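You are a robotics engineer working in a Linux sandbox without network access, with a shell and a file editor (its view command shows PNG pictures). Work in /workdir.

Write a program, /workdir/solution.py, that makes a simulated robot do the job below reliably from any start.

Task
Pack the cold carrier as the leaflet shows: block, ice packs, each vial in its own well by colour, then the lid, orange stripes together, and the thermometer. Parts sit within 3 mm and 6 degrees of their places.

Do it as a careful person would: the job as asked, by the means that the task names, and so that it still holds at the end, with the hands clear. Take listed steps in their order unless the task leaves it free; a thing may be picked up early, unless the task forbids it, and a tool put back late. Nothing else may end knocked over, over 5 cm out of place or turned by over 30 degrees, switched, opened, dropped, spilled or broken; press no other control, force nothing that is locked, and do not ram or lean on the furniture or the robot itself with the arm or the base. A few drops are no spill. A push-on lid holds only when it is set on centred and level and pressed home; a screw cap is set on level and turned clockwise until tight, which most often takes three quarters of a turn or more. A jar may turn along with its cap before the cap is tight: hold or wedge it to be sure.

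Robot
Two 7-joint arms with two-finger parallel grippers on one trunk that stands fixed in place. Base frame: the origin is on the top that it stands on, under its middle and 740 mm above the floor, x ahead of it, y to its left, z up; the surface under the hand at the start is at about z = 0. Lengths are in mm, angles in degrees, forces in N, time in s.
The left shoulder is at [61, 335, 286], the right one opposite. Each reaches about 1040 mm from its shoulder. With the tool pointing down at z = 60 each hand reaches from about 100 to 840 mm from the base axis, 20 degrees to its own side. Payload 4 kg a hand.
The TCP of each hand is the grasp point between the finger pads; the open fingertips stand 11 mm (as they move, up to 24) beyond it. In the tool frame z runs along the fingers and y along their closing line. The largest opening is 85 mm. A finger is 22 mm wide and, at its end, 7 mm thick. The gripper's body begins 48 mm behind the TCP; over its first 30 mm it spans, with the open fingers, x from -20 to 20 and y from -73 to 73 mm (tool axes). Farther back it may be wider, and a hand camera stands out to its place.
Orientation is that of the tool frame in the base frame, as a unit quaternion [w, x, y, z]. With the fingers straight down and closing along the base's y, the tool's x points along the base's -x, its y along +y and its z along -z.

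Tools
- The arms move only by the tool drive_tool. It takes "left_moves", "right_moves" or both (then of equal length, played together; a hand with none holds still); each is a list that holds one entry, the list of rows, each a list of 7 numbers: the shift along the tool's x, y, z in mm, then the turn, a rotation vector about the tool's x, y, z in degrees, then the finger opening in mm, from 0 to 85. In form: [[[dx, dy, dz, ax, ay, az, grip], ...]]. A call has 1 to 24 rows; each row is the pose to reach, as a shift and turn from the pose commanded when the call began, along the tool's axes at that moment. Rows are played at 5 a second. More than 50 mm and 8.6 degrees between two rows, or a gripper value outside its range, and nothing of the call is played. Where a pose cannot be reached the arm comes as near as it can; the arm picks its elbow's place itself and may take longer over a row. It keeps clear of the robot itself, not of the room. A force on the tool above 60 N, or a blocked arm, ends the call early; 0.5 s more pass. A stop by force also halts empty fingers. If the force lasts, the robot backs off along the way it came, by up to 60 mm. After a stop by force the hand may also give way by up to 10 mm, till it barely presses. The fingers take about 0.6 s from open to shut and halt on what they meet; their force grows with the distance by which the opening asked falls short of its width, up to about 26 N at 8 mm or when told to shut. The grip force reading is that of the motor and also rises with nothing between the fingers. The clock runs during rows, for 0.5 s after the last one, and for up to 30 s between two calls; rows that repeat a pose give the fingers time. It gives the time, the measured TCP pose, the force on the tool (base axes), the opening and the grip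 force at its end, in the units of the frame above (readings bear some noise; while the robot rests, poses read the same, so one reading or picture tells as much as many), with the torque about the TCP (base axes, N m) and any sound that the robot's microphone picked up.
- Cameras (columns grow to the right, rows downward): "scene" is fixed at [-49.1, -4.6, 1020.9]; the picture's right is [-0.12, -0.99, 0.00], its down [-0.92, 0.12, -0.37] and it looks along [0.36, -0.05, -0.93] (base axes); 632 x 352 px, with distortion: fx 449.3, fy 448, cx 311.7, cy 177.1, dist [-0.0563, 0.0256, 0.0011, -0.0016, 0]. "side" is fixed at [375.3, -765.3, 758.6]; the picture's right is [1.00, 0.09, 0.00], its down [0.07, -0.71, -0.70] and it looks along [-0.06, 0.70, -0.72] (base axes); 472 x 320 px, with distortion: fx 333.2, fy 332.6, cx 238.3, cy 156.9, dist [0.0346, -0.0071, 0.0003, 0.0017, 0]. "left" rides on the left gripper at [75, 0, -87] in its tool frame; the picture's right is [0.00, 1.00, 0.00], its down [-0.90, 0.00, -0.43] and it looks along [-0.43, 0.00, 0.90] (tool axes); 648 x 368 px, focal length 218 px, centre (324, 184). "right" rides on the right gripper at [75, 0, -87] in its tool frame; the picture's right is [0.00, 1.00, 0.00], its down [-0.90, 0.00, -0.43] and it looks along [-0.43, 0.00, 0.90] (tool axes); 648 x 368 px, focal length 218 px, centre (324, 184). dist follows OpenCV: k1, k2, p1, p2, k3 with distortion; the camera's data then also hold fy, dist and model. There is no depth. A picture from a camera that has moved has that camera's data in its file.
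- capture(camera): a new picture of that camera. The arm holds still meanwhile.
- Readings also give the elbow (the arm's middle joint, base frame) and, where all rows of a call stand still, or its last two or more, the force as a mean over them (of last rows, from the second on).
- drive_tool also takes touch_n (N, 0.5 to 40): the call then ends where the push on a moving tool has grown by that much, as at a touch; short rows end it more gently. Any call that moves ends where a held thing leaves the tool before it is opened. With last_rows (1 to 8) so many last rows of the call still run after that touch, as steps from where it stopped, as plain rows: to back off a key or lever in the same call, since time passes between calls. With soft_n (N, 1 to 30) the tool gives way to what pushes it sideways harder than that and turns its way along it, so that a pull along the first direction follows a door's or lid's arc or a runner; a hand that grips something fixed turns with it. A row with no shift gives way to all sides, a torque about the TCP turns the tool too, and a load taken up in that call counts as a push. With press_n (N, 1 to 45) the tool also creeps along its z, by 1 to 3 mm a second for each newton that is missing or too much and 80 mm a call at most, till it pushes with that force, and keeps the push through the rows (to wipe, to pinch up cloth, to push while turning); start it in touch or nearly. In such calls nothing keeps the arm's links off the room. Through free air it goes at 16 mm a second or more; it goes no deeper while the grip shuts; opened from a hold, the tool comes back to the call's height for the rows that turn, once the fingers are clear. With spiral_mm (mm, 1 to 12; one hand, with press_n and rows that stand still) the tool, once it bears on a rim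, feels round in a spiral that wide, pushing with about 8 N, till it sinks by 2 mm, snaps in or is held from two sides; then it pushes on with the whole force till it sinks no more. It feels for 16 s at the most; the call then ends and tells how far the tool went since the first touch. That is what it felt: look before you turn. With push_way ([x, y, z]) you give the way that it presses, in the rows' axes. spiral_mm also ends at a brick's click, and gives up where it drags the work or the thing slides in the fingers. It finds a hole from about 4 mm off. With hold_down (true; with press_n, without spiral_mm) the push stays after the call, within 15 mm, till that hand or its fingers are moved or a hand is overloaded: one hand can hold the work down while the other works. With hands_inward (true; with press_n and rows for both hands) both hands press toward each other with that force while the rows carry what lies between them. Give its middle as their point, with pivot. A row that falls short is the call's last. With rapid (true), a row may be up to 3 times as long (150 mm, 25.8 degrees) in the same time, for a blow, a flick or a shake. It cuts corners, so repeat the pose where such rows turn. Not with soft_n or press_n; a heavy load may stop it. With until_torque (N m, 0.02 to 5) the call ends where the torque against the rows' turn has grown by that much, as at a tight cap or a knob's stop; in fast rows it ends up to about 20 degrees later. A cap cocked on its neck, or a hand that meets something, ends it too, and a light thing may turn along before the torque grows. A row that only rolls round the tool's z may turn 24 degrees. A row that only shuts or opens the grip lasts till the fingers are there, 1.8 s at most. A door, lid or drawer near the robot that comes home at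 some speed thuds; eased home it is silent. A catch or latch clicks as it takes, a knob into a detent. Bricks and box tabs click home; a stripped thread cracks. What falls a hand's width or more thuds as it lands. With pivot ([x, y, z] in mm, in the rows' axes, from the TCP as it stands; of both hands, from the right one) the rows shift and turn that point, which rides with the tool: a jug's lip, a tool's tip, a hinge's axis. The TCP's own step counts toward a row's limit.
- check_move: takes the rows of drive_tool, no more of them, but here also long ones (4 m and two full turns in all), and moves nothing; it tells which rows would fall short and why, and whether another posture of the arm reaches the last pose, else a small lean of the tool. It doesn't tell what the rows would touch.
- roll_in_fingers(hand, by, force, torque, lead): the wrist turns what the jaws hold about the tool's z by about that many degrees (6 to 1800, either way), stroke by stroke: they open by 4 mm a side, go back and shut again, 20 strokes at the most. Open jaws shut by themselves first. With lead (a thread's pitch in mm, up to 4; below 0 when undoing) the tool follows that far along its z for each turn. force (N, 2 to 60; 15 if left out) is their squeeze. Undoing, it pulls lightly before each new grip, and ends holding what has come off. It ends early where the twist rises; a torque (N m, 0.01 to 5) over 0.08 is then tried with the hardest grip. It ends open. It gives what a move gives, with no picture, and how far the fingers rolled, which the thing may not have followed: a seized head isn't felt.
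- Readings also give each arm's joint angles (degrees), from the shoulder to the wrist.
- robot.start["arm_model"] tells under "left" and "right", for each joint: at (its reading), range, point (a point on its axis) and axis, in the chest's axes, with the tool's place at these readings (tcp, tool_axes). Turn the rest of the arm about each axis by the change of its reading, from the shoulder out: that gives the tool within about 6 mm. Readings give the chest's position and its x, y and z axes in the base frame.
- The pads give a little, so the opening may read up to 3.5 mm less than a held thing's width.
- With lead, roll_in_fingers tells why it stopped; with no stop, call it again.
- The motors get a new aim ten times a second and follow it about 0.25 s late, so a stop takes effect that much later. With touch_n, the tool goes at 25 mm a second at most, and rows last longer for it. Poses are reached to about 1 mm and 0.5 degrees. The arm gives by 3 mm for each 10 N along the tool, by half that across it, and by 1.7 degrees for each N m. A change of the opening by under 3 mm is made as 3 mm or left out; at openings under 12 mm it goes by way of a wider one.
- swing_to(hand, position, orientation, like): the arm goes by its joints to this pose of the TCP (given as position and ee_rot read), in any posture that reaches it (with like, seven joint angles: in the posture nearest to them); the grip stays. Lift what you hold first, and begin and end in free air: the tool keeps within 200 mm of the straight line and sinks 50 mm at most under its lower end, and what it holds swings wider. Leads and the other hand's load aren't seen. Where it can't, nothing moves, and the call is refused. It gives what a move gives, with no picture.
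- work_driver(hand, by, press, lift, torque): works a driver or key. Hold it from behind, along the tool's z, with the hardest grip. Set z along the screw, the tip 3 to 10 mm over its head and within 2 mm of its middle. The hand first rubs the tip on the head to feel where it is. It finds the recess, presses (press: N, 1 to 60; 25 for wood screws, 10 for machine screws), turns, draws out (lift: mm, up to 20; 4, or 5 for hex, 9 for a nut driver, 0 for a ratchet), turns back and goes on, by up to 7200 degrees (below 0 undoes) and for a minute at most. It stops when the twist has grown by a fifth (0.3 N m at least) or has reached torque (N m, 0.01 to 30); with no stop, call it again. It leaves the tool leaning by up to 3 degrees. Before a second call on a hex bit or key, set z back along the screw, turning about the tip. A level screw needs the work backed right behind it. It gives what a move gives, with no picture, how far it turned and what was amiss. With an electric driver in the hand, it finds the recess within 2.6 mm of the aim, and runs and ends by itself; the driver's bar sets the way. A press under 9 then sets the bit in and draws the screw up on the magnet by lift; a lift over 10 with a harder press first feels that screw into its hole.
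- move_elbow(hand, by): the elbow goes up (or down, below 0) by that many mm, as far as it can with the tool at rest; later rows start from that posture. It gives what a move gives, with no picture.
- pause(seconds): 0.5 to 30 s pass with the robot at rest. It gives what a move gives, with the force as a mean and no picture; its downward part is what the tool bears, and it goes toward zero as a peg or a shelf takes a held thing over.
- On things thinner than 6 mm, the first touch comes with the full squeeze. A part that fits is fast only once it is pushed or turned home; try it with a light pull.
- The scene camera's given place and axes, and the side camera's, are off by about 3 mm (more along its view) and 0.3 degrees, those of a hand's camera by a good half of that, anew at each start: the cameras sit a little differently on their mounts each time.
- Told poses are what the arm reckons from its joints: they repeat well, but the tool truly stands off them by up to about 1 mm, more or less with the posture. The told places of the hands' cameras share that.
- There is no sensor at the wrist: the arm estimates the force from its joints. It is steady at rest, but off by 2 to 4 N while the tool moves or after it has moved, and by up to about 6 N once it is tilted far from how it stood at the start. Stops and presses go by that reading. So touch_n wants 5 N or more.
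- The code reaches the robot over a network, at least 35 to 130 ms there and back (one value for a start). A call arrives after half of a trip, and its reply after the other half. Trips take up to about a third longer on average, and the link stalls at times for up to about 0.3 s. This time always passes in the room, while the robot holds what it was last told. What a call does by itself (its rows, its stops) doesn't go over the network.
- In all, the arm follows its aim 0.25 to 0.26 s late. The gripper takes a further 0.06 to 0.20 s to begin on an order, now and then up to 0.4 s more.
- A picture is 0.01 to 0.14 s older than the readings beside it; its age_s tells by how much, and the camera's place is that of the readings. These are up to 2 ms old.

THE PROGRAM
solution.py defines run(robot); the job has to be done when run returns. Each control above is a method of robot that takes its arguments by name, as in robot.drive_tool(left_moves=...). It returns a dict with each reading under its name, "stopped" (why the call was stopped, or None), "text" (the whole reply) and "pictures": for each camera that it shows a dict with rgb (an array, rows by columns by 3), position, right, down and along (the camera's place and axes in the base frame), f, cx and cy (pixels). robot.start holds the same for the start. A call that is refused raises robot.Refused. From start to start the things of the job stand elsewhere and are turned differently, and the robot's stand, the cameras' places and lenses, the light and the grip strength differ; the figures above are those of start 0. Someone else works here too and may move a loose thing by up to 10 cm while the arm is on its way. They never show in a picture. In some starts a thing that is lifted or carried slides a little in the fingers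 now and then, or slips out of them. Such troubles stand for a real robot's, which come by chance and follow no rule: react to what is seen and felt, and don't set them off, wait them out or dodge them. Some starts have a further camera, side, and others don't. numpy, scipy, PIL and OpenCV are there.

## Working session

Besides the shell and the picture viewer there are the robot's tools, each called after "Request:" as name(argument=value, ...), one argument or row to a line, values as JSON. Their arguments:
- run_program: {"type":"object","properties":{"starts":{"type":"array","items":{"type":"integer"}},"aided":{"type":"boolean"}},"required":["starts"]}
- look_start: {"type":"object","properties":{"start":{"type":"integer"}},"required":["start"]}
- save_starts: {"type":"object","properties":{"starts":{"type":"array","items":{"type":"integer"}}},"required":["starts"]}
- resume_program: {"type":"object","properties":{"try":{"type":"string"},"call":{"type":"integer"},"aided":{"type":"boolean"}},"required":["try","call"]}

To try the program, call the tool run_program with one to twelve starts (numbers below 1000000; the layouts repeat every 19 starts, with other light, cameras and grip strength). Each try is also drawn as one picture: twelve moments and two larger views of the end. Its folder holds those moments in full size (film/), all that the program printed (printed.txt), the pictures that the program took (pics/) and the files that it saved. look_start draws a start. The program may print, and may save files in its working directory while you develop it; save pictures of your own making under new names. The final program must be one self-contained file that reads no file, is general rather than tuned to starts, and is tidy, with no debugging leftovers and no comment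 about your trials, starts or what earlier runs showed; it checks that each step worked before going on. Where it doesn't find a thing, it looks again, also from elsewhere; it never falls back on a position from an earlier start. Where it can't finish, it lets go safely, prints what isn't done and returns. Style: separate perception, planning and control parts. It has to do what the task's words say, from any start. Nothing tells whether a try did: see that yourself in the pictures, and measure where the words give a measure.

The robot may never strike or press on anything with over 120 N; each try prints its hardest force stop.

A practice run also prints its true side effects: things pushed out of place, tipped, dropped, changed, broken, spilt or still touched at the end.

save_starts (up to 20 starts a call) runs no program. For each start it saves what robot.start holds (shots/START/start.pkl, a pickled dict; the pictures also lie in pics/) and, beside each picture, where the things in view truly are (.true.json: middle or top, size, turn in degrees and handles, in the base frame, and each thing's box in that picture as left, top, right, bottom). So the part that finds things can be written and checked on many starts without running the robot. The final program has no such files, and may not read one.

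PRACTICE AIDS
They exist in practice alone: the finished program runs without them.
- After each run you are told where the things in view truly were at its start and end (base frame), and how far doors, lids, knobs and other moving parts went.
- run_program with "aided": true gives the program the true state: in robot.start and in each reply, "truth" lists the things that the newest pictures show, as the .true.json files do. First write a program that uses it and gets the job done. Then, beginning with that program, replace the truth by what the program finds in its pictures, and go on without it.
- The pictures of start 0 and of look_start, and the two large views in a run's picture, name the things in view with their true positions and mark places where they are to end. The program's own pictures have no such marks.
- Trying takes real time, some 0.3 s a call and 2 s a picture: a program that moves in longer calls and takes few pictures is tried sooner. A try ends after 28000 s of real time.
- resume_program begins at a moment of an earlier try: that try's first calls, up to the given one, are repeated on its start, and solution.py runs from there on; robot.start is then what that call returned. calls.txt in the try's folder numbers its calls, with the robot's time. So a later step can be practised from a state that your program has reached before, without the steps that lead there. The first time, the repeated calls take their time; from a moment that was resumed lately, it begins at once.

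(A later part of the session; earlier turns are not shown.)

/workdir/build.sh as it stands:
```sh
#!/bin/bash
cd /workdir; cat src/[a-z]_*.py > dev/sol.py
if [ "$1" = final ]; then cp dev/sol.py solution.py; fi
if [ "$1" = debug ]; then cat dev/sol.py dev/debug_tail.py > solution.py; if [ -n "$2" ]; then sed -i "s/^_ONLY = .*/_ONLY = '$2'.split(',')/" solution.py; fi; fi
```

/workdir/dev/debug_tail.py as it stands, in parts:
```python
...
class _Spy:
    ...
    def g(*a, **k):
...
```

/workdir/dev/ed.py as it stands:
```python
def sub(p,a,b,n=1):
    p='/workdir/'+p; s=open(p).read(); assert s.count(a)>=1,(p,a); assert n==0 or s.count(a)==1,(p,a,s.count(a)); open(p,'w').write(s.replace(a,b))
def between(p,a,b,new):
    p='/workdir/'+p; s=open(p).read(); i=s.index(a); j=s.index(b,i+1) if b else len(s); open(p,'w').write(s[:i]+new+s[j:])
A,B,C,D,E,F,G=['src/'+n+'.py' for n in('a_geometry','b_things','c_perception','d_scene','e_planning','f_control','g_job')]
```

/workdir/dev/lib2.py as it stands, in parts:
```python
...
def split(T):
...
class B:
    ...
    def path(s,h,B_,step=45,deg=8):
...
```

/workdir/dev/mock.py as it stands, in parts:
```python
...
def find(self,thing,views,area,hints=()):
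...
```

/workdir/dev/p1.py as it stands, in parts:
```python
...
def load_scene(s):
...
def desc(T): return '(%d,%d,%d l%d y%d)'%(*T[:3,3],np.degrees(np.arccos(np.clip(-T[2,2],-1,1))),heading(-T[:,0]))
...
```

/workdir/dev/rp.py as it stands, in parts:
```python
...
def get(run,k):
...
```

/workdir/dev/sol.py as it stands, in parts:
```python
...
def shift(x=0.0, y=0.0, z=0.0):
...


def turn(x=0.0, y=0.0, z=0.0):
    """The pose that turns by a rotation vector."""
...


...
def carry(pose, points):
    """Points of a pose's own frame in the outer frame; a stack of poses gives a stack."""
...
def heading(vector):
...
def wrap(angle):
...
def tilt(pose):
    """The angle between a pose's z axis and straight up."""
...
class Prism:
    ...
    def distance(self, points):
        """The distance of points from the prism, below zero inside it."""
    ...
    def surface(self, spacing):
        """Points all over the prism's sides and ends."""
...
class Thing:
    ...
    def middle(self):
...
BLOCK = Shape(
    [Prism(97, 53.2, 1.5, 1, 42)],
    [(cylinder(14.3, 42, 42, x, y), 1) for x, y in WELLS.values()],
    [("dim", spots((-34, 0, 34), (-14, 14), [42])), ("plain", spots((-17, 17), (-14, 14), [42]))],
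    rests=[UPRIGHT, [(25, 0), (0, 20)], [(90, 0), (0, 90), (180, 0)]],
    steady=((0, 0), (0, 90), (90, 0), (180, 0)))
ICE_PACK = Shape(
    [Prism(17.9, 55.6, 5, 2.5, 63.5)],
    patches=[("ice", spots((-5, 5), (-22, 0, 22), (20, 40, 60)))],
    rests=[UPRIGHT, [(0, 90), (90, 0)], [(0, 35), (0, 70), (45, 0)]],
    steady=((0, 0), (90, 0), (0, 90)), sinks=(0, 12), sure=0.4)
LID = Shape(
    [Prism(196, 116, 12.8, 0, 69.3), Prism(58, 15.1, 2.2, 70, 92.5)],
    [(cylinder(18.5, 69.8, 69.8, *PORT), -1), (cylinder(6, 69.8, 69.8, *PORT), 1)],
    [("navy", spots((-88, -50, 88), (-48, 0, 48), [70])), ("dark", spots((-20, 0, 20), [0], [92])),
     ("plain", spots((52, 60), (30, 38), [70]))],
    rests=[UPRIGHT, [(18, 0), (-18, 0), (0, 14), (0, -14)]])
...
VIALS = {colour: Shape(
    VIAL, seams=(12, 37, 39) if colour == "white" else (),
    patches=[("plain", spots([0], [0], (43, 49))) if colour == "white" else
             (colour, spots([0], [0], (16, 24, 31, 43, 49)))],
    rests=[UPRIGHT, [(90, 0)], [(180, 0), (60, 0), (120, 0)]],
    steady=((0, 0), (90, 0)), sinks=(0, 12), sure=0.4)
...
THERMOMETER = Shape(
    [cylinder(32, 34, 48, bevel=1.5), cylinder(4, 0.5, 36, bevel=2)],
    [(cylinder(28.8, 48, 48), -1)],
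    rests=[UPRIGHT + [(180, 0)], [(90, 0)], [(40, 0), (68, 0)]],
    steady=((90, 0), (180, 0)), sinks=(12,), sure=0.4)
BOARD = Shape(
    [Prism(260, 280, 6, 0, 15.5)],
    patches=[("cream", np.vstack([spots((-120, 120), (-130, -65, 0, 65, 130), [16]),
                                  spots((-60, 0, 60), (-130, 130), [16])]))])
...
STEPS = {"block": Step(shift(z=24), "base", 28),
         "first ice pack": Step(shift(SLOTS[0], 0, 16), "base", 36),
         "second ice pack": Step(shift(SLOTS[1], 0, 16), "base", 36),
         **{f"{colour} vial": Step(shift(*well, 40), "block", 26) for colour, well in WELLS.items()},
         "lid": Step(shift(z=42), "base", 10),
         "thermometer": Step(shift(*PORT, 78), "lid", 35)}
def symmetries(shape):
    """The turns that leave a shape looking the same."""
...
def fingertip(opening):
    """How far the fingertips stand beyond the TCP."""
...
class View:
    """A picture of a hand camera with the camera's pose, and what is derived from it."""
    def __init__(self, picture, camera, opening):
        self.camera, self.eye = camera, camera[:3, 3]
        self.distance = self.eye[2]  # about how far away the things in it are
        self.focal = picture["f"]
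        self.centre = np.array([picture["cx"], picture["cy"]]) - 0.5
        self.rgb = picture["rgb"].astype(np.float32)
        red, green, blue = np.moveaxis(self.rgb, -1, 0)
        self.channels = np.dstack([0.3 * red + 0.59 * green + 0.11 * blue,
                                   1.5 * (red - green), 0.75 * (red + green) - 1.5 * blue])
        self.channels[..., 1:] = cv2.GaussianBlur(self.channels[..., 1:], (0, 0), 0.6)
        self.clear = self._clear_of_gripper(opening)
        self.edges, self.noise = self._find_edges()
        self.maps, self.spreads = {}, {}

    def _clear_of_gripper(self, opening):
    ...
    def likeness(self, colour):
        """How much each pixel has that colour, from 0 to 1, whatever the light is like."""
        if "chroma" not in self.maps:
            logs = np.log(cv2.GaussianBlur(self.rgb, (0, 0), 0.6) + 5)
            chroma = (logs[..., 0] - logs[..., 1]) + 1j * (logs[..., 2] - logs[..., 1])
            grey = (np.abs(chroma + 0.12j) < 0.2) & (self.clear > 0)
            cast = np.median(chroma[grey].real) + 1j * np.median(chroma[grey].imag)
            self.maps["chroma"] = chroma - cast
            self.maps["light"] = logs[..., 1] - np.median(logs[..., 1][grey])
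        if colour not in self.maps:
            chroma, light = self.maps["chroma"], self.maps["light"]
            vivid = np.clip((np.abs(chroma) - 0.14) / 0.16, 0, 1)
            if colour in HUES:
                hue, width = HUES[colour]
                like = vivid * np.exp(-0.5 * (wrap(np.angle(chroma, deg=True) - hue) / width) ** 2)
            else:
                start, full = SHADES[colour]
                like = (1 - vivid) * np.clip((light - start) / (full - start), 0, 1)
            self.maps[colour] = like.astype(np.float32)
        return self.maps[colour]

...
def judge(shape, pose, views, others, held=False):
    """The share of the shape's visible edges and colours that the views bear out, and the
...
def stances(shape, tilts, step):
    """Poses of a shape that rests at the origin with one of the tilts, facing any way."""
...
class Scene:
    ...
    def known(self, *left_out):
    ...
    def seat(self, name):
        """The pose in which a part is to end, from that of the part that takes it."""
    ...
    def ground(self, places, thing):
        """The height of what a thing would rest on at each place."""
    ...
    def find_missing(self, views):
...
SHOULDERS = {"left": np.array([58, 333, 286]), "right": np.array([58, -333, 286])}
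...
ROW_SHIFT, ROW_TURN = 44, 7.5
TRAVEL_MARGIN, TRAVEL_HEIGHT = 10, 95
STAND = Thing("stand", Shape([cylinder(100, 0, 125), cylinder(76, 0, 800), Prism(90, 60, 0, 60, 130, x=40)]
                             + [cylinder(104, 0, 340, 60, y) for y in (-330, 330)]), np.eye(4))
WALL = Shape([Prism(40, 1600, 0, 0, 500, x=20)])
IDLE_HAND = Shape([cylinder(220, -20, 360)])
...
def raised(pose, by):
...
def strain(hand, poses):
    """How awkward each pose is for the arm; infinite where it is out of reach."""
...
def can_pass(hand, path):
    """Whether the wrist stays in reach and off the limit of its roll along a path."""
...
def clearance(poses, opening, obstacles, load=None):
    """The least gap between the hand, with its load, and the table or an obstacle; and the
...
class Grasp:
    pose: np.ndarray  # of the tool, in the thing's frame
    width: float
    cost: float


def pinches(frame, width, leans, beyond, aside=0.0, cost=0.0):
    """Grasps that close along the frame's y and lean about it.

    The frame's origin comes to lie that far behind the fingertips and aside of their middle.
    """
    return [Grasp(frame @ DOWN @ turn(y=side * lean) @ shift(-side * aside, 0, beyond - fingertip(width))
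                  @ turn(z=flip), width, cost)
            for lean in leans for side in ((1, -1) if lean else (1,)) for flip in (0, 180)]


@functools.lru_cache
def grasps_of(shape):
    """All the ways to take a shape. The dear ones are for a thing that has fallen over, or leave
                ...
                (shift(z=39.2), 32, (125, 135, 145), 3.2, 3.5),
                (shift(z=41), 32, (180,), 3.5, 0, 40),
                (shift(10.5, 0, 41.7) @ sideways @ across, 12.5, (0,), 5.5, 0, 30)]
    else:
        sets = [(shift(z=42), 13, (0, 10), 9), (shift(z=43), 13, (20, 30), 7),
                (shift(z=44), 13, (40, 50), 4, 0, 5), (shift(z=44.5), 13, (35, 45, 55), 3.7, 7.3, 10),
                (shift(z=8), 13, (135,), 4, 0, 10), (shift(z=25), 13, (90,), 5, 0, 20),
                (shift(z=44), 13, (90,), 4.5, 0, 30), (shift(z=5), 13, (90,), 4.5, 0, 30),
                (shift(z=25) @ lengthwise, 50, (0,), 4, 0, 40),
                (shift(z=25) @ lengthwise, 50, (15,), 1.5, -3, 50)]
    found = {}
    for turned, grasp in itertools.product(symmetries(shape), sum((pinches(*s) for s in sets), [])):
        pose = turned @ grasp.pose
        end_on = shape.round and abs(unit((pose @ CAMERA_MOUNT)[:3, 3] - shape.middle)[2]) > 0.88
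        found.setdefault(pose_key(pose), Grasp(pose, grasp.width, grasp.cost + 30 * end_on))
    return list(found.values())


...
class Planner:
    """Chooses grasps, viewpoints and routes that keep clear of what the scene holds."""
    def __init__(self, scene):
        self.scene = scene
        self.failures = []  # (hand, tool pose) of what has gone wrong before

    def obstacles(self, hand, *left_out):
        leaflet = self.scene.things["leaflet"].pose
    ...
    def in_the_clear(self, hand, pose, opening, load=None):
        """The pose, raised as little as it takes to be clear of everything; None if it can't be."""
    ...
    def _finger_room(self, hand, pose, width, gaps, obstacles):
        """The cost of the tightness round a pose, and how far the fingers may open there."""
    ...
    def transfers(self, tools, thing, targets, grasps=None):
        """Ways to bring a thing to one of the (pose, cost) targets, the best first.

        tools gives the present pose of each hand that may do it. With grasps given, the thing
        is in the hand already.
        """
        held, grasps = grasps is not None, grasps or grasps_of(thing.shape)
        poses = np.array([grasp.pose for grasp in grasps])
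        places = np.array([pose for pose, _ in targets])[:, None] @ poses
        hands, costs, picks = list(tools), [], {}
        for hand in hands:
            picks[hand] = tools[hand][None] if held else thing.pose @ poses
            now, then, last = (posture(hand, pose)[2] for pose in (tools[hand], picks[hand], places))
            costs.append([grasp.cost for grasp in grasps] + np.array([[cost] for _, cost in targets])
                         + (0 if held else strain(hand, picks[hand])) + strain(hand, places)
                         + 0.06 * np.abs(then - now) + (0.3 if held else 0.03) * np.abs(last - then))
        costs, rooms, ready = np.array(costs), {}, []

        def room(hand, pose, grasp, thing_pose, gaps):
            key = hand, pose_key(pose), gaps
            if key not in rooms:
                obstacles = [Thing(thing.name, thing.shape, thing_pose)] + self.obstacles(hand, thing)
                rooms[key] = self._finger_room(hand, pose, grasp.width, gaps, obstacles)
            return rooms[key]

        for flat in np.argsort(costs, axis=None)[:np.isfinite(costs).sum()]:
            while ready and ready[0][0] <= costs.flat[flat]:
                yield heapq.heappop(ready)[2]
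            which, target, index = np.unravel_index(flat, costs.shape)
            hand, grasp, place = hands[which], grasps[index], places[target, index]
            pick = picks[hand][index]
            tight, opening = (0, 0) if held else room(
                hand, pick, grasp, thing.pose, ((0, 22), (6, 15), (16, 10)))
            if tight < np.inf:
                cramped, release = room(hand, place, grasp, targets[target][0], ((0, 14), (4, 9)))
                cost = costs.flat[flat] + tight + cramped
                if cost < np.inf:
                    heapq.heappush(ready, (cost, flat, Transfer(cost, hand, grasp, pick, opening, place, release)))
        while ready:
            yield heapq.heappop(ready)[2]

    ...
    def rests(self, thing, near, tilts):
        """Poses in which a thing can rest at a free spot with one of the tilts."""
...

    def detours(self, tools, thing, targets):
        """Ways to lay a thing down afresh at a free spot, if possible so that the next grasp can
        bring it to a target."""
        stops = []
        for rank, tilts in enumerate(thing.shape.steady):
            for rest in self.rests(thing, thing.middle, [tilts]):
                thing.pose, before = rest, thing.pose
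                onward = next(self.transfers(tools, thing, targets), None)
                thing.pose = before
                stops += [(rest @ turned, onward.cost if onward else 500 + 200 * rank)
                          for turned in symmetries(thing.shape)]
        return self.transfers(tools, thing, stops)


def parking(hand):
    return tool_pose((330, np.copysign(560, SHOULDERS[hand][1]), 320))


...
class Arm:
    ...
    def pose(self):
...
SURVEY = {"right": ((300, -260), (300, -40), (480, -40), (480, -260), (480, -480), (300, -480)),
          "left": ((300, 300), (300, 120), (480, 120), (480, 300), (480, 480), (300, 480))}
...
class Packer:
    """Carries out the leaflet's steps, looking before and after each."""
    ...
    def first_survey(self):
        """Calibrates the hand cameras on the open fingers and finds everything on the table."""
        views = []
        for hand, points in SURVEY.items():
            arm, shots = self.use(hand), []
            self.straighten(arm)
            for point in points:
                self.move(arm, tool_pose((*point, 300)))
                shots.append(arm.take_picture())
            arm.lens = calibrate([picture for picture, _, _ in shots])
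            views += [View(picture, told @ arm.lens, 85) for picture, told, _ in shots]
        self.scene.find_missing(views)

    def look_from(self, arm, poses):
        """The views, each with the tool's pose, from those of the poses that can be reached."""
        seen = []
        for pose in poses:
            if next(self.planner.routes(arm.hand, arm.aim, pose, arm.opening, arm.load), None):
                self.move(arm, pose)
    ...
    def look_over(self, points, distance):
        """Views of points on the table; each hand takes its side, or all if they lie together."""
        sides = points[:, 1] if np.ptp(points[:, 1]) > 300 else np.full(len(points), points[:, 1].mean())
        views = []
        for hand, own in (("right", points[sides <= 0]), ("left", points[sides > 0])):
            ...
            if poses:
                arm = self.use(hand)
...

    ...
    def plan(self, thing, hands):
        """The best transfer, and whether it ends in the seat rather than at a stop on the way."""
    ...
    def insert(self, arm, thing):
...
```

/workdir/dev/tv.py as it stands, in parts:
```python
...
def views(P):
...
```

```bash
cd /workdir/dev && export OMP_NUM_THREADS=1 && cat > ex.py <<'EOF'
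import sys,glob,os,cv2,numpy as np
def st(f):
    im=cv2.imread(f)[:200]; g=im[...,1].astype('f4'); m=np.median(g)
    noise=1.48*np.median(np.abs(g-cv2.GaussianBlur(g,(0,0),1.5)))/m*100
    full=cv2.imread(f)[...,1].astype('f4')
    a=np.abs(cv2.Sobel(cv2.GaussianBlur(full,(0,0),0.5),cv2.CV_32F,1,0)); b=np.abs(cv2.Sobel(cv2.GaussianBlur(full,(0,0),2.0),cv2.CV_32F,1,0))
    sharp=np.percentile(a,99.7)/np.percentile(b,99.7)
    L=np.log(im.astype('f4')+5); 
    return int(m),round(float((g>=252).mean()),2),round(float(noise),1),round(float(sharp),2),round(float(np.median(L[...,2]-L[...,1])),2),round(float(np.median(L[...,0]-L[...,1])),2)
rows=[]
for d in glob.glob('/workdir/shots/*')+glob.glob('/workdir/runs/*'):
    s=int(d.split('/')[-1].split('start')[-1])
    for h in('left','right','scene','side'):
        f=glob.glob(d+'/pics/000_%s.png'%h)
        if f: rows.append((s,h[:2],*st(f[0])))
rows=set(rows); H=[r for r in rows if r[1] in('le','ri')]
for i,n in((2,'level'),(4,'noise'),(5,'sharp'),(6,'r-g'),(7,'b-g')):
    H.sort(key=lambda r:r[i]); print(n,len(H),np.percentile([r[i] for r in H],[0,2,10,50,90,98,100]).round(2),[(r[0],r[1],r[i]) for r in H[:3]+H[-5:]])
O=sorted([r for r in rows if r not in H],key=lambda r:r[2]); print(len(O),[r[:3] for r in O[:4]+O[-6:]])
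EOF
python ex.py
```

```text
level 342 [ 87.    96.   104.   127.   151.   166.54 253.  ] [(73, 'le', 87), (5000, 'le', 89), (14, 'le', 90), (5029, 'le', 173), (8, 'ri', 175), (30, 'ri', 178), (49, 'ri', 184), (100, 'le', 253)]
noise 342 [0.6 0.7 0.9 1.3 2.2 2.7 3.2] [(5030, 'ri', 0.6), (5045, 'ri', 0.6), (30, 'ri', 0.6), (60, 'le', 3.0), (12, 'le', 3.0), (5000, 'le', 3.1), (23, 'le', 3.1), (5007, 'le', 3.2)]
sharp 342 [1.81 1.86 2.01 2.37 2.74 2.98 3.5 ] [(5056, 'ri', 1.81), (5045, 'ri', 1.82), (95, 'le', 1.82), (49, 'le', 3.23), (76, 'le', 3.27), (5012, 'le', 3.28), (12, 'ri', 3.42), (12, 'le', 3.5)]
r-g 342 [-0.11 -0.07 -0.04  0.01  0.05  0.08  0.16] [(5033, 'le', -0.11), (5022, 'le', -0.09), (44, 'ri', -0.09), (5029, 'ri', 0.08), (47, 'ri', 0.09), (64, 'ri', 0.1), (5027, 'ri', 0.1), (5059, 'le', 0.16)]
b-g 342 [-0.22 -0.19 -0.17 -0.14 -0.1  -0.07  0.  ] [(5059, 'le', -0.22), (36, 'le', -0.2), (36, 'ri', -0.2), (69, 'le', -0.06), (76, 'le', -0.06), (5067, 'ri', -0.06), (5002, 'ri', -0.05), (100, 'le', -0.0)]
342 [(10, 'si', 83), (5072, 'si', 101), (54, 'sc', 103), (5077, 'sc', 103), (5027, 'sc', 180), (5078, 'sc', 182), (5037, 'si', 182), (25, 'si', 184), (8, 'si', 185), (5034, 'sc', 186)]
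```

```bash
cd /workdir/dev && export OMP_NUM_THREADS=1 OPENBLAS_NUM_THREADS=1 && cat > /tmp/e7.py <<'EOF'
import sys; sys.path.insert(0,'/workdir/dev')
from ed import *
sub(C,'''        self.clear = self._clear_of_gripper(opening)
''','''        self.clear = self._clear_of_gripper(opening)
        self.glare = self.rgb.max(axis=2) > 250  # where colours are bleached
''')
sub(C,'''            self.maps["light"] = logs[..., 1] - np.median(logs[..., 1][grey])
''','''            self.maps["light"] = logs[..., 1] - np.median(logs[..., 1][grey]) + 0.25 * self.glare
''')
sub(C,'''                like = vivid * np.exp(-0.5 * (wrap(np.angle(chroma, deg=True) - hue) / width) ** 2)
''','''                off = wrap(np.angle(chroma, deg=True) - hue) / (width + 20 * self.glare)
                like = vivid * np.exp(-0.5 * off ** 2)
''')
sub(E,'''        self.failures = []  # (hand, tool pose) of what has gone wrong before
''','''        self.failures = []    # (hand, tool pose) of what has gone wrong before
        self.dazzled = set()  # the hands whose cameras are overexposed
''')
sub(E,'''                         + 0.06 * np.abs(then - now) + (0.3 if held else 0.03) * np.abs(last - then))
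''','''                         + 0.06 * np.abs(then - now) + (0.3 if held else 0.03) * np.abs(last - then)
                         + 100 * (hand in self.dazzled))
''')
sub(G,'''            views += [View(picture, told @ arm.lens, 85) for picture, told, _ in shots]
        self.scene.find_missing(views)
''','''            views += [View(picture, told @ arm.lens, 85) for picture, told, _ in shots]
            if np.mean([view.glare.mean() for view in views[-len(shots):]]) > 0.2:
                self.planner.dazzled.add(hand)
        if len(self.planner.dazzled) == 1:
            points = np.array([(*point, 0) for point in SURVEY[min(self.planner.dazzled)][:4]])
            views += self.look_over(points, 300)
        self.scene.find_missing(views)
''')
sub(G,'''        """Views of points on the table; each hand takes its side, or all if they lie together."""
        sides = points[:, 1] if np.ptp(points[:, 1]) > 300 else np.full(len(points), points[:, 1].mean())
''','''        """Views of points on the table. Each hand takes its side, or all if they lie together;
        a dazzled one takes only what the other can't reach."""
        sides = points[:, 1] if np.ptp(points[:, 1]) > 300 else np.full(len(points), points[:, 1].mean())
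        sides = sides - sum(SHOULDERS[hand][1] for hand in self.planner.dazzled)
''')
EOF
python /tmp/e7.py && (cd .. && ./build.sh) && cat > /tmp/c.py <<'EOF'
import sys; sys.path.insert(0,'/workdir/dev')
from rp import *
for k in (4,6,7,20,21,23,26,32,33,37):
    r,V,S=get('019_start100',k); th=S.things[r['name']]; ok=S.find(th,V,r['area'],r['hints']); sc,p=max(S.rated,key=lambda q:q[0])
    print(k,r['name'],ok,round(sc,2),carry(p,th.shape.middle).round(1),np.round(judge(th.shape,p,V,S.known(th))[:2],2),[round(v.glare.mean(),2) for v in V][-3:])
EOF
python /tmp/c.py; cat mock.py
```

```text
4 second board True 0.51 [387.9 213.6   7.9] [0.51 0.87] [np.float64(0.52), np.float64(0.45), np.float64(0.49)]
6 first ice pack True 0.48 [306.  165.2  39.2] [0.54 0.64] [np.float64(0.52), np.float64(0.45), np.float64(0.49)]
7 second ice pack True 0.45 [308.9 266.5  36.9] [0.53 0.7 ] [np.float64(0.52), np.float64(0.45), np.float64(0.49)]
20 first ice pack True 0.34 [306.  165.9  33. ] [0.55 0.28] [np.float64(0.68), np.float64(0.7)]
21 first ice pack False 0.1 [429.  318.3  27.8] [0.33 1.  ] [np.float64(0.66), np.float64(0.53), np.float64(0.62)]
23 first ice pack True 0.33 [305.8 165.8  33. ] [0.55 0.27] [np.float64(0.7), np.float64(0.7)]
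26 first ice pack True 0.32 [306.4 165.9  37.2] [0.63 0.22] [np.float64(0.69), np.float64(0.67)]
32 base True 0.54 [389.6 -52.   25.8] [0.51 0.7 ] [np.float64(0.67), np.float64(0.64)]
33 first ice pack True 0.28 [328.6 -80.5  50.1] [0.69 0.12] [np.float64(0.67), np.float64(0.64)]
37 second ice pack True 0.45 [310.3 266.3  36.6] [0.64 0.38] [np.float64(0.6), np.float64(0.61)]
"""Kinematic dry run of the real Packer with perfect perception. mock.py [-v] [-d SEED..] starts"""
import sys; sys.path.insert(0,'/workdir/dev')
import pickle, time, sol
from sol import *
from p1 import load_scene, desc
VERB=False
class W: pass
class FakeView:
    def __init__(s,camera): s.camera=camera; s.eye=camera[:3,3]
    def from_tool(s,t): return s
    def past(s,l): return s
    def sees(s,p):
        c=carry(inv(s.camera),p); return c[2]>20 and abs(c[0]/c[2])<1.4 and -0.8<c[1]/c[2]<0.6 and c[2]<520
def say(*a):
    if VERB: print('   ',*a)
def note(*a): W.notes.append(' '.join(map(str,a))); say('NOTE',*a)
def rest_z(name,pose):
    T=W.true.things[name]; skin=carry(pose,T.shape.skin); keep=T.pose; T.pose=None
    g=W.true.ground(skin,T); T.pose=keep
    return (skin[:,2]-g).min()
class MockArm(Arm):
    def __init__(s,robot,hand):
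        s.hand=hand; s.aim=s._pose=tool_pose((440,np.sign(SHOULDERS[hand][1])*330,310),0 if False else 100); s.order=85; s._w=85; s.load=s.grasp=None; s.lens=np.eye(4); s.reading={'stopped':None}; s.held=None
    pose=property(lambda s:s._pose); width=property(lambda s:s._w)
    def can_follow(s,path): return can_pass(s.hand,[s.aim]+path)
    def swing(s,pose): s.aim=s._pose=pose; W.swings+=1
    def _drive(s,poses,**o):
        W.calls+=1; W.rows+=len(poses); assert len(poses)<=24,len(poses)
        for a,b in zip([s.aim]+poses,poses):
            d,an=apart(a,b); assert d<50 and an<8.6,(d,an)
        if not can_pass(s.hand,[s.aim]+poses): note('unreachable',desc(poses[-1]))
        s.reading={'stopped':None}; end=poses[-1]
        if s.held and 'touch_n' in o:
            n,rel=s.held; p=end@rel; seat=W.true.seat(n); T=W.true.things[n]
            m=carry(p,T.shape.middle); ms=carry(seat,T.shape.middle)
            gap=m[2]-ms[2] if norm((m-ms)[:2])<3 else rest_z(n,p)
            if gap<0: end=raised(end,-gap); s.reading={'stopped':'touch'}; poses=[q for q in poses if q[2,3]>end[2,3]]+[end]
        obs=[t for t in W.true.known() if not(s.held and t.name==s.held[0])]
        g=clearance(poses,max(s._w,10),obs+[STAND])[0]
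        if g<-2.0: note('hand hits %.1f'%g,desc(end))
        s._pose=s.aim=end
        if s.held and s.order>0:
            n,rel=s.held; s.held=None; W.true.things[n].pose=end@rel
        if not s.held:
            s._w=min(s.order,85)
            if s.order==0:
                for t in W.true.known():
                    if t.name in STEPS and norm(t.middle-end[:3,3])<70:
                        rel=inv(t.pose)@end
                        for gr in grasps_of(t.shape):
                            if t.shape.round:
                                k=lambda q:np.array([np.hypot(*q[:2,3]),q[2,3],20*q[2,2],20*q[2,1],20*q[2,0]]); ok=norm(k(rel)-k(gr.pose))<1.5
                            else: ok=max(apart(rel,gr.pose))<4
                            if ok and not s.held: s.held=(t.name,inv(rel)); s._w=gr.width
                if s.held: W.true.things[s.held[0]].pose=None; W.since=0; W.last=end[:3,3]
        elif W.drop(s): s.held=None; s._w=0
        if s.load and abs(s.width-s.grasp.width)>5: raise Mishap('the %s has slipped'%s.load.name)
        return not s.reading['stopped']
    def take_picture(s): W.pics+=1; return None,s._pose@CAMERA_MOUNT,s._pose
    def look(s): W.pics+=1; return FakeView(s._pose@CAMERA_MOUNT),s._pose
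def find(self,thing,views,area,hints=()):
    T=W.true.things[thing.name]
    if T.pose is None or not any(v.sees(T.middle) for v in views): return False
    m=T.middle
    if not(area and area[0]<=m[0]<=area[1] and area[2]<=m[1]<=area[3]) and not any(norm(carry(h,T.shape.middle)-m)<5 for h in hints): return False
    thing.pose=T.pose.copy(); thing.doubtful=False; thing.turn_known=thing.shape is THERMOMETER and tilt(T.pose)<60; return True
Scene.find=find; Scene.review=lambda *a:None; Scene.refine_block=lambda *a:None
sol.measure_load=lambda load,*a:load.pose; sol.read_needle=lambda *a:None; sol.Arm=MockArm
def survey(self):
    for h in SURVEY:
        a=self.use(h); self.straighten(a)
        for p in SURVEY[h]: self.move(a,tool_pose((*p,300)))
    for n,t in W.true.things.items(): s=self.scene.things[n]; s.pose=t.pose.copy(); s.shape=t.shape; s.turn_known=False
    self.scene.holes=list(W.true.holes)
Packer.first_survey=survey
_pick=Packer.pick
def pick(self,arm,thing,tr):
    if tr.cost>60: W.odd.append('%s %s c%d %s>%s'%(thing.name,arm.hand[0],tr.cost,desc(tr.pick),desc(tr.place)))
    say('pick',thing.name,arm.hand,'c%d'%tr.cost,desc(tr.pick),desc(tr.place)); _pick(self,arm,thing,tr)
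Packer.pick=pick
def random_pose(name,near,rng,reach,tilts=None):
    T=W.true.things[name]; keep=T.pose; T.pose=None
    for _ in range(300):
        xy=near[:2]+rng.uniform(-reach,reach,2)
        if norm(xy-near[:2])>reach or xy[0]<90: continue
        if tilts is None: p=shift(*(xy-near[:2]),0)@keep
        else: p=shift(*xy,0)@turn(z=rng.uniform(0,360))@stances(T.shape,[tilts[rng.integers(len(tilts))]],50)[0]
        p=raised(p,-rest_z(name,p)); skin=carry(p,T.shape.skin); g=W.true.ground(skin,T)
        if np.ptp(g)>0 or g.max()>20: continue
        gap=min(min(so.distance(carry(inv(o.pose),skin)).min() for so in o.shape.solids if so is not BOARD.solids[0]) for o in W.true.known()+[STAND] if o.shape is not BOARD)
        if gap>2: T.pose=keep; return p
    T.pose=keep; return None
FALL={BLOCK:[(0,0),(0,0),(90,0),(180,0)],ICE_PACK:[(0,90),(0,90),(90,0)],LID:[(0,0)],THERMOMETER:[(90,0),(180,0)]}
def trial(s,seed):
    W.true=load_scene(s); W.notes=[]; W.odd=[]; W.calls=W.rows=W.pics=W.swings=0; W.since=0
    rng=np.random.default_rng(seed*100+s); victims=list(rng.choice(list(STEPS),2,replace=False)) if seed else []
    def drop(a):
        W.since+=1; n=a.held[0]
        if n in victims and W.since>=1 and a._pose[2,3]>120:
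            T=W.true.things[n]; p=random_pose(n,a._pose[:3,3]*[1,1,0]+(a._pose[:3,3]-W.last)*-(1 if rng.uniform()<.7 else rng.uniform(0,1)),rng,80,FALL.get(T.shape,[(90,0)]))
            if p is not None:
                victims.remove(n); T.pose=p; W.odd.append('DROP %s at %s t%d'%(n,T.middle.round(),tilt(p))); say(W.odd[-1]); return True
        W.last=a._pose[:3,3]
    W.drop=drop; W.last=np.zeros(3)
    P=Packer(None); out=[]; sol.print=lambda *a:(out.append(a[0]),say(a[0])); t=time.time()
    try: P.pack(); res='ok'
    except (Mishap,Unfinished) as e: res='**FAIL %s'%e
    P.leave()
    if res=='ok' and not all(W.true.is_seated(n) for n in STEPS): res='**NOT SEATED'
    print(s,s%19,'seed',seed,res,'calls',W.calls,'rows',W.rows,'pics',W.pics,'swings',W.swings-2,'%.0fs'%(time.time()-t))
    for l in ([o for o in W.odd if 'DROP' in o][-1:]+W.odd[-2:] if res!='ok' else [])+[o for o in out if 'slipped' not in o][:2]+W.notes[:1]: print('      ',l)
    sys.stdout.flush()
if __name__=='__main__':
    a=sys.argv[1:]; VERB='-v' in a; a=[x for x in a if x!='-v']
    for seed in eval(a[0]):
        for s in eval(a[1]): trial(s,seed)
```

```bash
cd /workdir/dev && export OMP_NUM_THREADS=1 OPENBLAS_NUM_THREADS=1 && sed -i 's/sol.read_needle=/sol.read_dial=/' mock.py && sed -i 's/read_needle/read_dial/' *.py && cat p1.py | head -20 && cat > mc.py <<'EOF'
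"""Monte Carlo: things that have rolled up to an obstacle; is there any way to take them? mc.py NAME count seed"""
import sys; sys.path.insert(0,'/workdir/dev')
import time
from sol import *
from p1 import load_scene, desc
FALL={BLOCK:[(0,0),(0,0),(90,0),(180,0),(0,90)],ICE_PACK:[(0,90),(0,90),(90,0)],LID:[(0,0)],THERMOMETER:[(90,0),(180,0)]}
def gap_of(S,T,p):
    skin=carry(p,T.shape.skin); best=(99,'')
    for o in S.known(T)+[STAND]:
        for so in o.shape.solids:
            if so is BOARD.solids[0] and skin[:,2].min()>10: continue
            best=min(best,(so.distance(carry(inv(o.pose),skin)).min(),o.name))
    return best
def scene_for(s,name):
    S=load_scene(s)
    for n in STEPS:
        if n==name: break
        S.things[n].pose=S.seat(n)
    return S
def sample_pose(S,T,rng,maxgap=6):
    a,b=T.middle,S.things['base'].middle; tilts=FALL.get(T.shape,[(90,0)])
    while True:
        xy=(a+(b-a)*rng.uniform())[:2]+rng.normal(0,70,2)
        if not 130<xy[0]<540: continue
        p=shift(*xy,0)@turn(z=rng.uniform(0,360))@stances(T.shape,[tilts[rng.integers(len(tilts))]],50)[0]
        skin=carry(p,T.shape.skin); g=S.ground(skin,T)
        if np.ptp(g)>0 or g.max()>20: continue
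        p=raised(p,g[0]); gp,o=gap_of(S,T,p)
        if 0<gp<maxgap: return p,gp,o
if __name__=='__main__':
    name=sys.argv[1]; rng=np.random.default_rng(int(sys.argv[3])); bad=0; N=int(sys.argv[2]); kinds=collections.Counter()
    for i in range(N):
        s=int(rng.integers(59,78)); S=scene_for(s,name); T=S.things[name]; T.pose,gp,o=sample_pose(S,T,rng)
        P=Packer.__new__(Packer); P.scene=S; P.planner=Planner(S)
        class A: pass
        P.arms={h:A() for h in SHOULDERS}
        for h in P.arms: P.arms[h].aim=parking(h)
        t=time.time(); tr,direct=P.plan(T,P.arms); dt=time.time()-t
        kinds[o.split()[-1],'none' if tr is None else 'direct' if direct else 'detour']+=1
        if tr is None:
            bad+=1; O=S.things.get(o,STAND); print(i,s,o,'gap %.1f'%gp,T.middle.round(),'t%.0f'%tilt(T.pose),'axis vs obstacle %.0f'%(wrap(heading(T.pose[:,2])-heading(O.pose[:,0]))%90),'%.0fs'%dt,flush=True)
    print(name,'none',bad,'of',N,dict(kinds))
EOF
timeout 560 python mc.py "yellow vial" 40 1 > /tmp/a.txt & timeout 560 python mc.py "second ice pack" 25 1 > /tmp/b.txt; wait; cat /tmp/a.txt /tmp/b.txt
```

```text
import sys; sys.path.insert(0,'/workdir/dev')
from s3 import *
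class R: pass
def load_scene(s):
    f='/workdir/view/scene%d.pkl'%s
    S=Scene()
    for n,(p,vb) in pickle.load(open(f,'rb')).items():
        S.things[n].pose=p
        if vb: S.things[n].shape=VIAL_BOARD; S.holes+=[carry(p,h.middle) for h,_ in VIAL_BOARD.marks]
        if 'ice' in n: S.holes+=list(carry(p,spots([0],(-20,20),[0])))
    return S
def desc(T): return '(%d,%d,%d l%d y%d)'%(*T[:3,3],np.degrees(np.arccos(np.clip(-T[2,2],-1,1))),heading(-T[:,0]))
if __name__=='__main__':
  for s in map(int,sys.argv[1:]):
    S=load_scene(s); P=Packer.__new__(Packer); P.scene=S; P.planner=Planner(S); P.arms={}
    for h in SHOULDERS: a=R(); a.aim=parking(h); P.arms[h]=a
    out=[]
    for n in STEPS:
        th=S.things[n]
        for k in range(3):
4 66 second board gap 3.4 [ 130. -363.    6.] t90 axis vs obstacle 72 7s
7 59 second board gap 4.5 [ 352. -267.    6.] t90 axis vs obstacle 8 10s
12 70 base gap 1.7 [ 360. -139.    6.] t90 axis vs obstacle 19 9s
13 64 base gap 1.8 [ 485. -136.    6.] t90 axis vs obstacle 38 9s
14 66 second board gap 2.9 [ 323. -163.    6.] t90 axis vs obstacle 75 7s
15 71 first board gap 2.9 [131.   9.   6.] t90 axis vs obstacle 56 9s
17 76 second board gap 3.0 [ 490. -157.    6.] t90 axis vs obstacle 40 8s
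26 62 base gap 2.9 [ 417. -117.    6.] t90 axis vs obstacle 12 9s
27 64 first board gap 3.4 [ 372. -153.    6.] t90 axis vs obstacle 73 9s
30 64 first board gap 5.1 [ 337. -139.    6.] t90 axis vs obstacle 7 9s
32 73 base gap 0.4 [ 330. -126.    6.] t90 axis vs obstacle 0 8s
33 70 first board gap 1.0 [ 222. -399.    6.] t90 axis vs obstacle 81 8s
yellow vial none 12 of 40 {('vial', 'direct'): 6, ('vial', 'detour'): 5, ('board', 'none'): 8, ('board', 'detour'): 9, ('base', 'detour'): 4, ('base', 'none'): 4, ('stand', 'direct'): 1, ('board', 'direct'): 3}
15 59 lid gap 5.0 [425. 532.  43.] t90 axis vs obstacle 1 4s
19 75 lid gap 5.3 [373. 425.  43.] t90 axis vs obstacle 2 2s
second ice pack none 2 of 25 {('base', 'detour'): 6, ('board', 'detour'): 5, ('lid', 'detour'): 3, ('lid', 'direct'): 3, ('board', 'direct'): 4, ('leaflet', 'detour'): 1, ('base', 'direct'): 1, ('lid', 'none'): 2}
```

```bash
cd /workdir/dev && export OMP_NUM_THREADS=1 OPENBLAS_NUM_THREADS=1 && cat > /tmp/e8.py <<'EOF'
import sys; sys.path.insert(0,'/workdir/dev')
from ed import *
sub(E,'''    width: float
    cost: float


def pinches(''','''    width: float
    cost: float
    askew: np.ndarray = None  # the tool's pose before the closing fingers have turned the thing

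    @property
    def approach(self):
        return self.pose if self.askew is None else self.askew

    def skewed(self, axis, angle):
        """The grasp, approached with a turn about an axis through the pinch."""
        pinch = carry(self.pose, np.array([0, 0, fingertip(self.width) - 4]))
        askew = shift(*pinch) @ turn(*angle * axis) @ shift(*-pinch) @ self.pose
        return Grasp(self.pose, self.width, self.cost + 2 * abs(angle), askew)


def pinches(''')
sub(E,'''                (shift(z=25) @ lengthwise, 50, (0,), 4, 0, 40),
                (shift(z=25) @ lengthwise, 50, (15,), 1.5, -3, 50)]''','''                *[(shift(z=25) @ lengthwise, 50, (0,), 4.5, aside, 40 + abs(aside))
                  for aside in (-7, 0, 7)],
                *[(shift(z=25) @ lengthwise, 50, (15,), 2.5, aside, 55) for aside in (0, -3, -7)]]''')
sub(E,'''        tools gives the present pose of each hand that may do it. With grasps given, the thing
        is in the hand already.
        """
        held, grasps = grasps is not None, grasps or grasps_of(thing.shape)
        poses = np.array([grasp.pose for grasp in grasps])
''','''        tools gives the present pose of each hand that may do it. A thing without a pose is in
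        the hand already.
        """
        held, grasps = thing.pose is None, grasps or grasps_of(thing.shape)
        poses, approaches = np.array([(grasp.pose, grasp.approach) for grasp in grasps]).swapaxes(0, 1)
''')
sub(E,'''tools[hand][None] if held else thing.pose @ poses''','''tools[hand][None] if held else thing.pose @ approaches''')
sub(E,'''            tight, opening = (0, 0) if held else room(
                hand, pick, grasp, thing.pose, ((0, 22), (6, 15), (16, 10)))
''','''            tight, opening = (0, 0) if held else room(hand, pick, grasp, thing.pose, PICK_GAPS)
''')
sub(E,'''targets[target][0], ((0, 14), (4, 9)))''','''targets[target][0], RELEASE_GAPS)''')
sub(E,'''TRAVEL_MARGIN, TRAVEL_HEIGHT = 10, 95
''','''TRAVEL_MARGIN, TRAVEL_HEIGHT = 10, 95
# By how much the fingers may open beyond a thing's width: (cost, gap).
PICK_GAPS, RELEASE_GAPS = ((0, 22), (6, 15), (16, 10)), ((0, 14), (4, 9))
''')
between(E,'    def detours(','def parking(','''    def open_grasps(self, hands, thing):
        """The grasps for which there is room, with those that come askew of a fallen thing."""
        obstacles = {hand: [thing] + self.obstacles(hand, thing) for hand in hands}
        angles = (0, 12, -12, 24, -24) if tilt(thing.pose) > 45 else (0,)
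        grasps = [grasp.skewed(thing.pose[2, :3], angle) for grasp in grasps_of(thing.shape)
                  if thing.pose[2] @ grasp.pose[:, 2] < -0.4 for angle in angles]
        return [grasp for grasp in grasps if any(
            self._finger_room(hand, thing.pose @ grasp.approach, grasp.width, PICK_GAPS,
                              obstacles[hand])[0] < np.inf for hand in hands)]

    def detours(self, tools, thing, targets):
        """Ways to lay a thing down afresh at a free spot, if possible so that the next grasp can
        bring it to a target."""
        grasps, stops = self.open_grasps(tools, thing), []
        if not grasps:
            return iter(())
        for rank, tilts in enumerate(thing.shape.steady):
            for rest in self.rests(thing, thing.middle, [tilts]):
                thing.pose, before = rest, thing.pose
                onward = next(self.transfers(tools, thing, targets), None)
                thing.pose = before
                stops += [(rest @ turned, onward.cost if onward else 500 + 200 * rank)
                          for turned in symmetries(thing.shape)]
        return self.transfers(tools, thing, stops, grasps)


''')
EOF
python /tmp/e8.py && (cd .. && ./build.sh); timeout 560 python mc.py "yellow vial" 40 1 > /tmp/a.txt & timeout 560 python mc.py "second ice pack" 25 1 > /tmp/b.txt; wait; cat /tmp/a.txt /tmp/b.txt
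```

```text
4 66 second board gap 3.4 [ 130. -363.    6.] t90 axis vs obstacle 72 2s
15 71 first board gap 2.9 [131.   9.   6.] t90 axis vs obstacle 56 3s
27 64 first board gap 3.4 [ 372. -153.    6.] t90 axis vs obstacle 73 4s
32 73 base gap 0.4 [ 330. -126.    6.] t90 axis vs obstacle 0 4s
33 70 first board gap 1.0 [ 222. -399.    6.] t90 axis vs obstacle 81 2s
yellow vial none 5 of 40 {('vial', 'direct'): 6, ('vial', 'detour'): 5, ('board', 'none'): 4, ('board', 'detour'): 13, ('base', 'detour'): 7, ('stand', 'direct'): 1, ('board', 'direct'): 3, ('base', 'none'): 1}
15 59 lid gap 5.0 [425. 532.  43.] t90 axis vs obstacle 1 0s
19 75 lid gap 5.3 [373. 425.  43.] t90 axis vs obstacle 2 0s
second ice pack none 2 of 25 {('base', 'detour'): 6, ('board', 'detour'): 5, ('lid', 'detour'): 3, ('lid', 'direct'): 3, ('board', 'direct'): 4, ('leaflet', 'detour'): 1, ('base', 'direct'): 1, ('lid', 'none'): 2}
```

```bash
cd /workdir/dev && export OMP_NUM_THREADS=1 OPENBLAS_NUM_THREADS=1 && cat > mc2.py <<'EOF'
from mc import *
name=sys.argv[1]; rng=np.random.default_rng(int(sys.argv[2])); want=list(map(int,sys.argv[3:])); ims=[]
for i in range(max(want)+1):
    s=int(rng.integers(59,78)); S=scene_for(s,name); T=S.things[name]; T.pose,gp,o=sample_pose(S,T,rng)
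    if i not in want: continue
    im=np.full((300,300,3),255,'u1'); c=T.middle
    for t in S.known()+[STAND]:
        for so in t.shape.solids:
            p=carry(t.pose,so.surface(4)); uv=np.round(np.column_stack([-(p[:,1]-c[1]),-(p[:,0]-c[0])])*1.3+150).astype(np.int32)
            cv2.polylines(im,[cv2.convexHull(uv)],True,(0,0,255) if t is T else (0,0,0),1)
    ims.append(im); P=Planner(S); out=[]
    for g in grasps_of(T.shape):
        if T.pose[2]@g.pose[:,2]>-0.4: continue
        for a in (0,12,-12,24,-24):
            q=T.pose@g.skewed(T.pose[2,:3],a).approach; col=[raised(q,h) for h in (0,7,16,30,50)]
            reach=[h[0] for h in SHOULDERS if can_pass(h,col) and strain(h,q)<np.inf]
            out.append((round(clearance(col,g.width+10,[T]+P.obstacles('left',T)[:-1])[0],1),g.width,a,desc(q),reach))
    out.sort(key=lambda r:-r[0]); print(i,out[:2],[o for o in out if o[4]][:2])
cv2.imwrite('/workdir/view/rp.png',np.hstack(ims))
EOF
python mc2.py "yellow vial" 1 4 15 27 32 33
```

```text
4 [(np.float64(1.3), 50, 12, '(133,-362,25 l29 y174)', []), (np.float64(1.2), 50, 12, '(132,-362,23 l30 y174)', [])] [(np.float64(-1.3), 50, 24, '(134,-362,21 l14 y-173)', ['l']), (np.float64(-1.5), 50, 24, '(133,-360,25 l29 y-173)', ['l'])]
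15 [(np.float64(-0.8), 50, -12, '(132,6,25 l30 y134)', ['l', 'r']), (np.float64(-0.8), 50, -12, '(132,6,25 l30 y-45)', [])] [(np.float64(-0.8), 50, -12, '(132,6,25 l30 y134)', ['l', 'r']), (np.float64(-1.4), 50, -12, '(135,4,23 l30 y134)', ['l', 'r'])]
27 [(np.float64(-1.4), 50, 12, '(372,-160,23 l30 y85)', ['l', 'r']), (np.float64(-1.4), 50, 12, '(372,-160,23 l30 y-94)', ['l'])] [(np.float64(-1.4), 50, 12, '(372,-160,23 l30 y85)', ['l', 'r']), (np.float64(-1.4), 50, 12, '(372,-160,23 l30 y-94)', ['l'])]
32 [(np.float64(0.6), 50, 0, '(330,-137,22 l14 y86)', ['l', 'r']), (np.float64(0.6), 50, 0, '(330,-137,22 l14 y-93)', ['l', 'r'])] [(np.float64(0.6), 50, 0, '(330,-137,22 l14 y86)', ['l', 'r']), (np.float64(0.6), 50, 0, '(330,-137,22 l14 y-93)', ['l', 'r'])]
33 [(np.float64(1.5), 13, 0, '(201,-395,25 l0 y171)', []), (np.float64(1.5), 13, 12, '(201,-395,25 l0 y-176)', [])] [(np.float64(-2.7), 13, 12, '(246,-399,27 l35 y-176)', ['r']), (np.float64(-3.2), 13, 0, '(202,-390,25 l15 y171)', ['l'])]
```

View /workdir/view/rp.png

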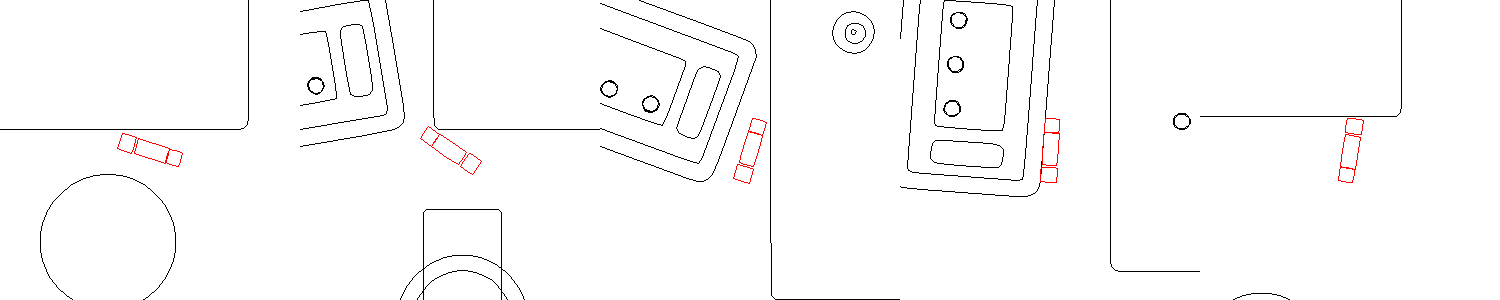

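```bash
cd /workdir/dev && export OMP_NUM_THREADS=1 OPENBLAS_NUM_THREADS=1 && cat > /tmp/c.py <<'EOF'
import sys; sys.path.insert(0,'/workdir/dev')
from mc import *
name='yellow vial'; rng=np.random.default_rng(1)
for i in range(33):
    s=int(rng.integers(59,78)); S=scene_for(s,name); T=S.things[name]; T.pose,gp,o=sample_pose(S,T,rng)
P=Planner(S); G=P.open_grasps(SHOULDERS,T); print(len(G),[(desc(T.pose@g.approach),g.cost) for g in G][:4])
for g in grasps_of(T.shape):
    q=T.pose@g.pose
    if desc(q)=='(330,-137,22 l14 y86)':
        O=P.obstacles('right',T)
        print(desc(q),clearance([q],50,O),clearance([q],60,O),clearance([q],60,[T]),P.in_the_clear('right',raised(q,25),60) is None,P._finger_room('right',q,50,PICK_GAPS,[T]+O))
EOF
python /tmp/c.py
```

```text
0 []
(330,-137,22 l14 y86) (np.float64(-1.3683404162446806), np.float64(-1.3683404162446806)) (np.float64(0.6165330616957305), np.float64(0.6165330616957305)) (np.float64(0.6165330616957305), np.float64(0.6165330616957305)) False (inf, 50)
```

```bash
cd /workdir/dev && export OMP_NUM_THREADS=1 OPENBLAS_NUM_THREADS=1 && cat > /tmp/e9.py <<'EOF'
import sys; sys.path.insert(0,'/workdir/dev')
from ed import *
sub(E,'''                *[(shift(z=25) @ lengthwise, 50, (0,), 4.5, aside, 40 + abs(aside))
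                  for aside in (-7, 0, 7)],
                *[(shift(z=25) @ lengthwise, 50, (15,), 2.5, aside, 55) for aside in (0, -3, -7)]]''','''                *[(shift(z=z), 13, (90 + 45 * side,), 3.7, -7.3 * side, 45)
                  for z in (12, 25, 38) for side in (-1, 1)],
                *[(shift(z=25) @ lengthwise, 50, (0,), 4.5, aside, 40 + abs(aside))
                  for aside in (-7, 0, 7)],
                *[(shift(z=25) @ lengthwise, 50, (7.5,), 3, aside, 55) for aside in (0, -4, -7)]]''')
EOF
python /tmp/e9.py && (cd .. && ./build.sh); timeout 570 python mc.py "yellow vial" 70 1 > /tmp/a.txt & timeout 570 python mc.py "green vial" 70 2 > /tmp/b.txt; wait; cat /tmp/a.txt /tmp/b.txt
```

```text
4 66 second board gap 3.4 [ 130. -363.    6.] t90 axis vs obstacle 72 3s
15 71 first board gap 2.9 [131.   9.   6.] t90 axis vs obstacle 56 5s
27 64 first board gap 3.4 [ 372. -153.    6.] t90 axis vs obstacle 73 7s
32 73 base gap 0.4 [ 330. -126.    6.] t90 axis vs obstacle 0 7s
42 61 second board gap 0.3 [ 196. -407.    6.] t90 axis vs obstacle 6 2s
44 71 first board gap 3.9 [195.  34.   6.] t90 axis vs obstacle 84 4s
```

```bash
cd /workdir/dev && export OMP_NUM_THREADS=1 OPENBLAS_NUM_THREADS=1 && cat > /tmp/c.py <<'EOF'
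import sys; sys.path.insert(0,'/workdir/dev')
from mc import *
import cProfile,pstats
name='yellow vial'; rng=np.random.default_rng(1); print(len(grasps_of(VIALS['red'])))
for i in range(33):
    s=int(rng.integers(59,78)); S=scene_for(s,name); T=S.things[name]; T.pose,gp,o=sample_pose(S,T,rng)
    P=Planner(S)
    if i==12:
        pr=cProfile.Profile(); pr.enable(); tr=next(P.detours({h:parking(h) for h in SHOULDERS},T,[(S.seat(name)@t,0) for t in symmetries(T.shape)])); pr.disable()
        print(desc(tr.pick),desc(tr.place),tr.cost); pstats.Stats(pr).sort_stats('cumtime').print_stats(14)
    if i in(27,32):
        O=P.obstacles('right',T); out=[]
        for g in grasps_of(T.shape):
          for a in (0,12,-12):
            q=T.pose@g.skewed(T.pose[2,:3],a).approach
            if q[2,2]<-0.8 and g.width==50:
                c=clearance([q],50,O); out.append((round(min(c[0],clearance([q],60,[T]+O)[0]),1),a,desc(q),np.round([c[1],clearance([q],60,[T])[0]]+[clearance([q],60,[S.things[n]])[0] for n in('base','first board','second board')],1).tolist()))
        for r in sorted(out)[::-1][:6:2]: print(i,r)
EOF
python /tmp/c.py 2>&1 | grep -v '^$' | cut -c1-150
```

```text
1272
(361,-148,22 l7 y91) (464,-220,39 l7 y-180) 310.82272914972833
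         10188175 function calls (10188167 primitive calls) in 19.011 seconds
   Ordered by: cumulative time
   List reduced from 185 to 14 due to restriction <14>
   ncalls  tottime  percall  cumtime  percall filename:lineno(function)
        1    0.008    0.008   18.536   18.536 /workdir/dev/sol.py:1550(detours)
     7227    0.055    0.000   16.784    0.002 /workdir/dev/sol.py:1437(_finger_room)
     7791    1.884    0.000   15.444    0.002 /workdir/dev/sol.py:1254(clearance)
       46    0.004    0.000   12.121    0.263 {built-in method builtins.next}
       80    0.288    0.004   12.117    0.151 /workdir/dev/sol.py:1455(transfers)
    40730    0.049    0.000   10.616    0.000 /workdir/dev/sol.py:1474(room)
   180024    0.314    0.000    8.208    0.000 /workdir/dev/sol.py:1267(<genexpr>)
   122338    4.043    0.000    7.648    0.000 /workdir/dev/sol.py:115(distance)
        1    0.005    0.005    6.840    6.840 /workdir/dev/sol.py:1540(open_grasps)
     1852    0.003    0.000    6.720    0.004 {built-in method builtins.any}
     5539    0.017    0.000    6.717    0.001 /workdir/dev/sol.py:1546(<genexpr>)
   454542    5.016    0.000    5.016    0.000 {method 'reduce' of 'numpy.ufunc' objects}
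   144245    0.069    0.000    2.465    0.000 {method 'max' of 'numpy.ndarray' objects}
27 (np.float64(-1.7), 12, '(372,-157,21 l15 y85)', [-1.5, 0.5, -0.3, -1.5, 0.5])
27 (np.float64(-1.9), 0, '(372,-153,25 l22 y73)', [1.4, 3.3, 1.2, -1.9, 3.3])
27 (np.float64(-2.0), 0, '(373,-150,23 l15 y73)', [0.3, 2.3, 0.2, -2.0, 2.3])
32 (np.float64(-2.6), 0, '(330,-134,22 l7 y86)', [0.4, 2.4, -1.7, 2.4, 2.4])
32 (np.float64(-2.8), 0, '(330,-136,21 l22 y86)', [-2.8, -0.9, -1.1, -0.9, -0.9])
32 (np.float64(-3.3), 0, '(330,-136,20 l15 y86)', [-3.3, -1.3, -1.3, -1.3, -1.3])
```

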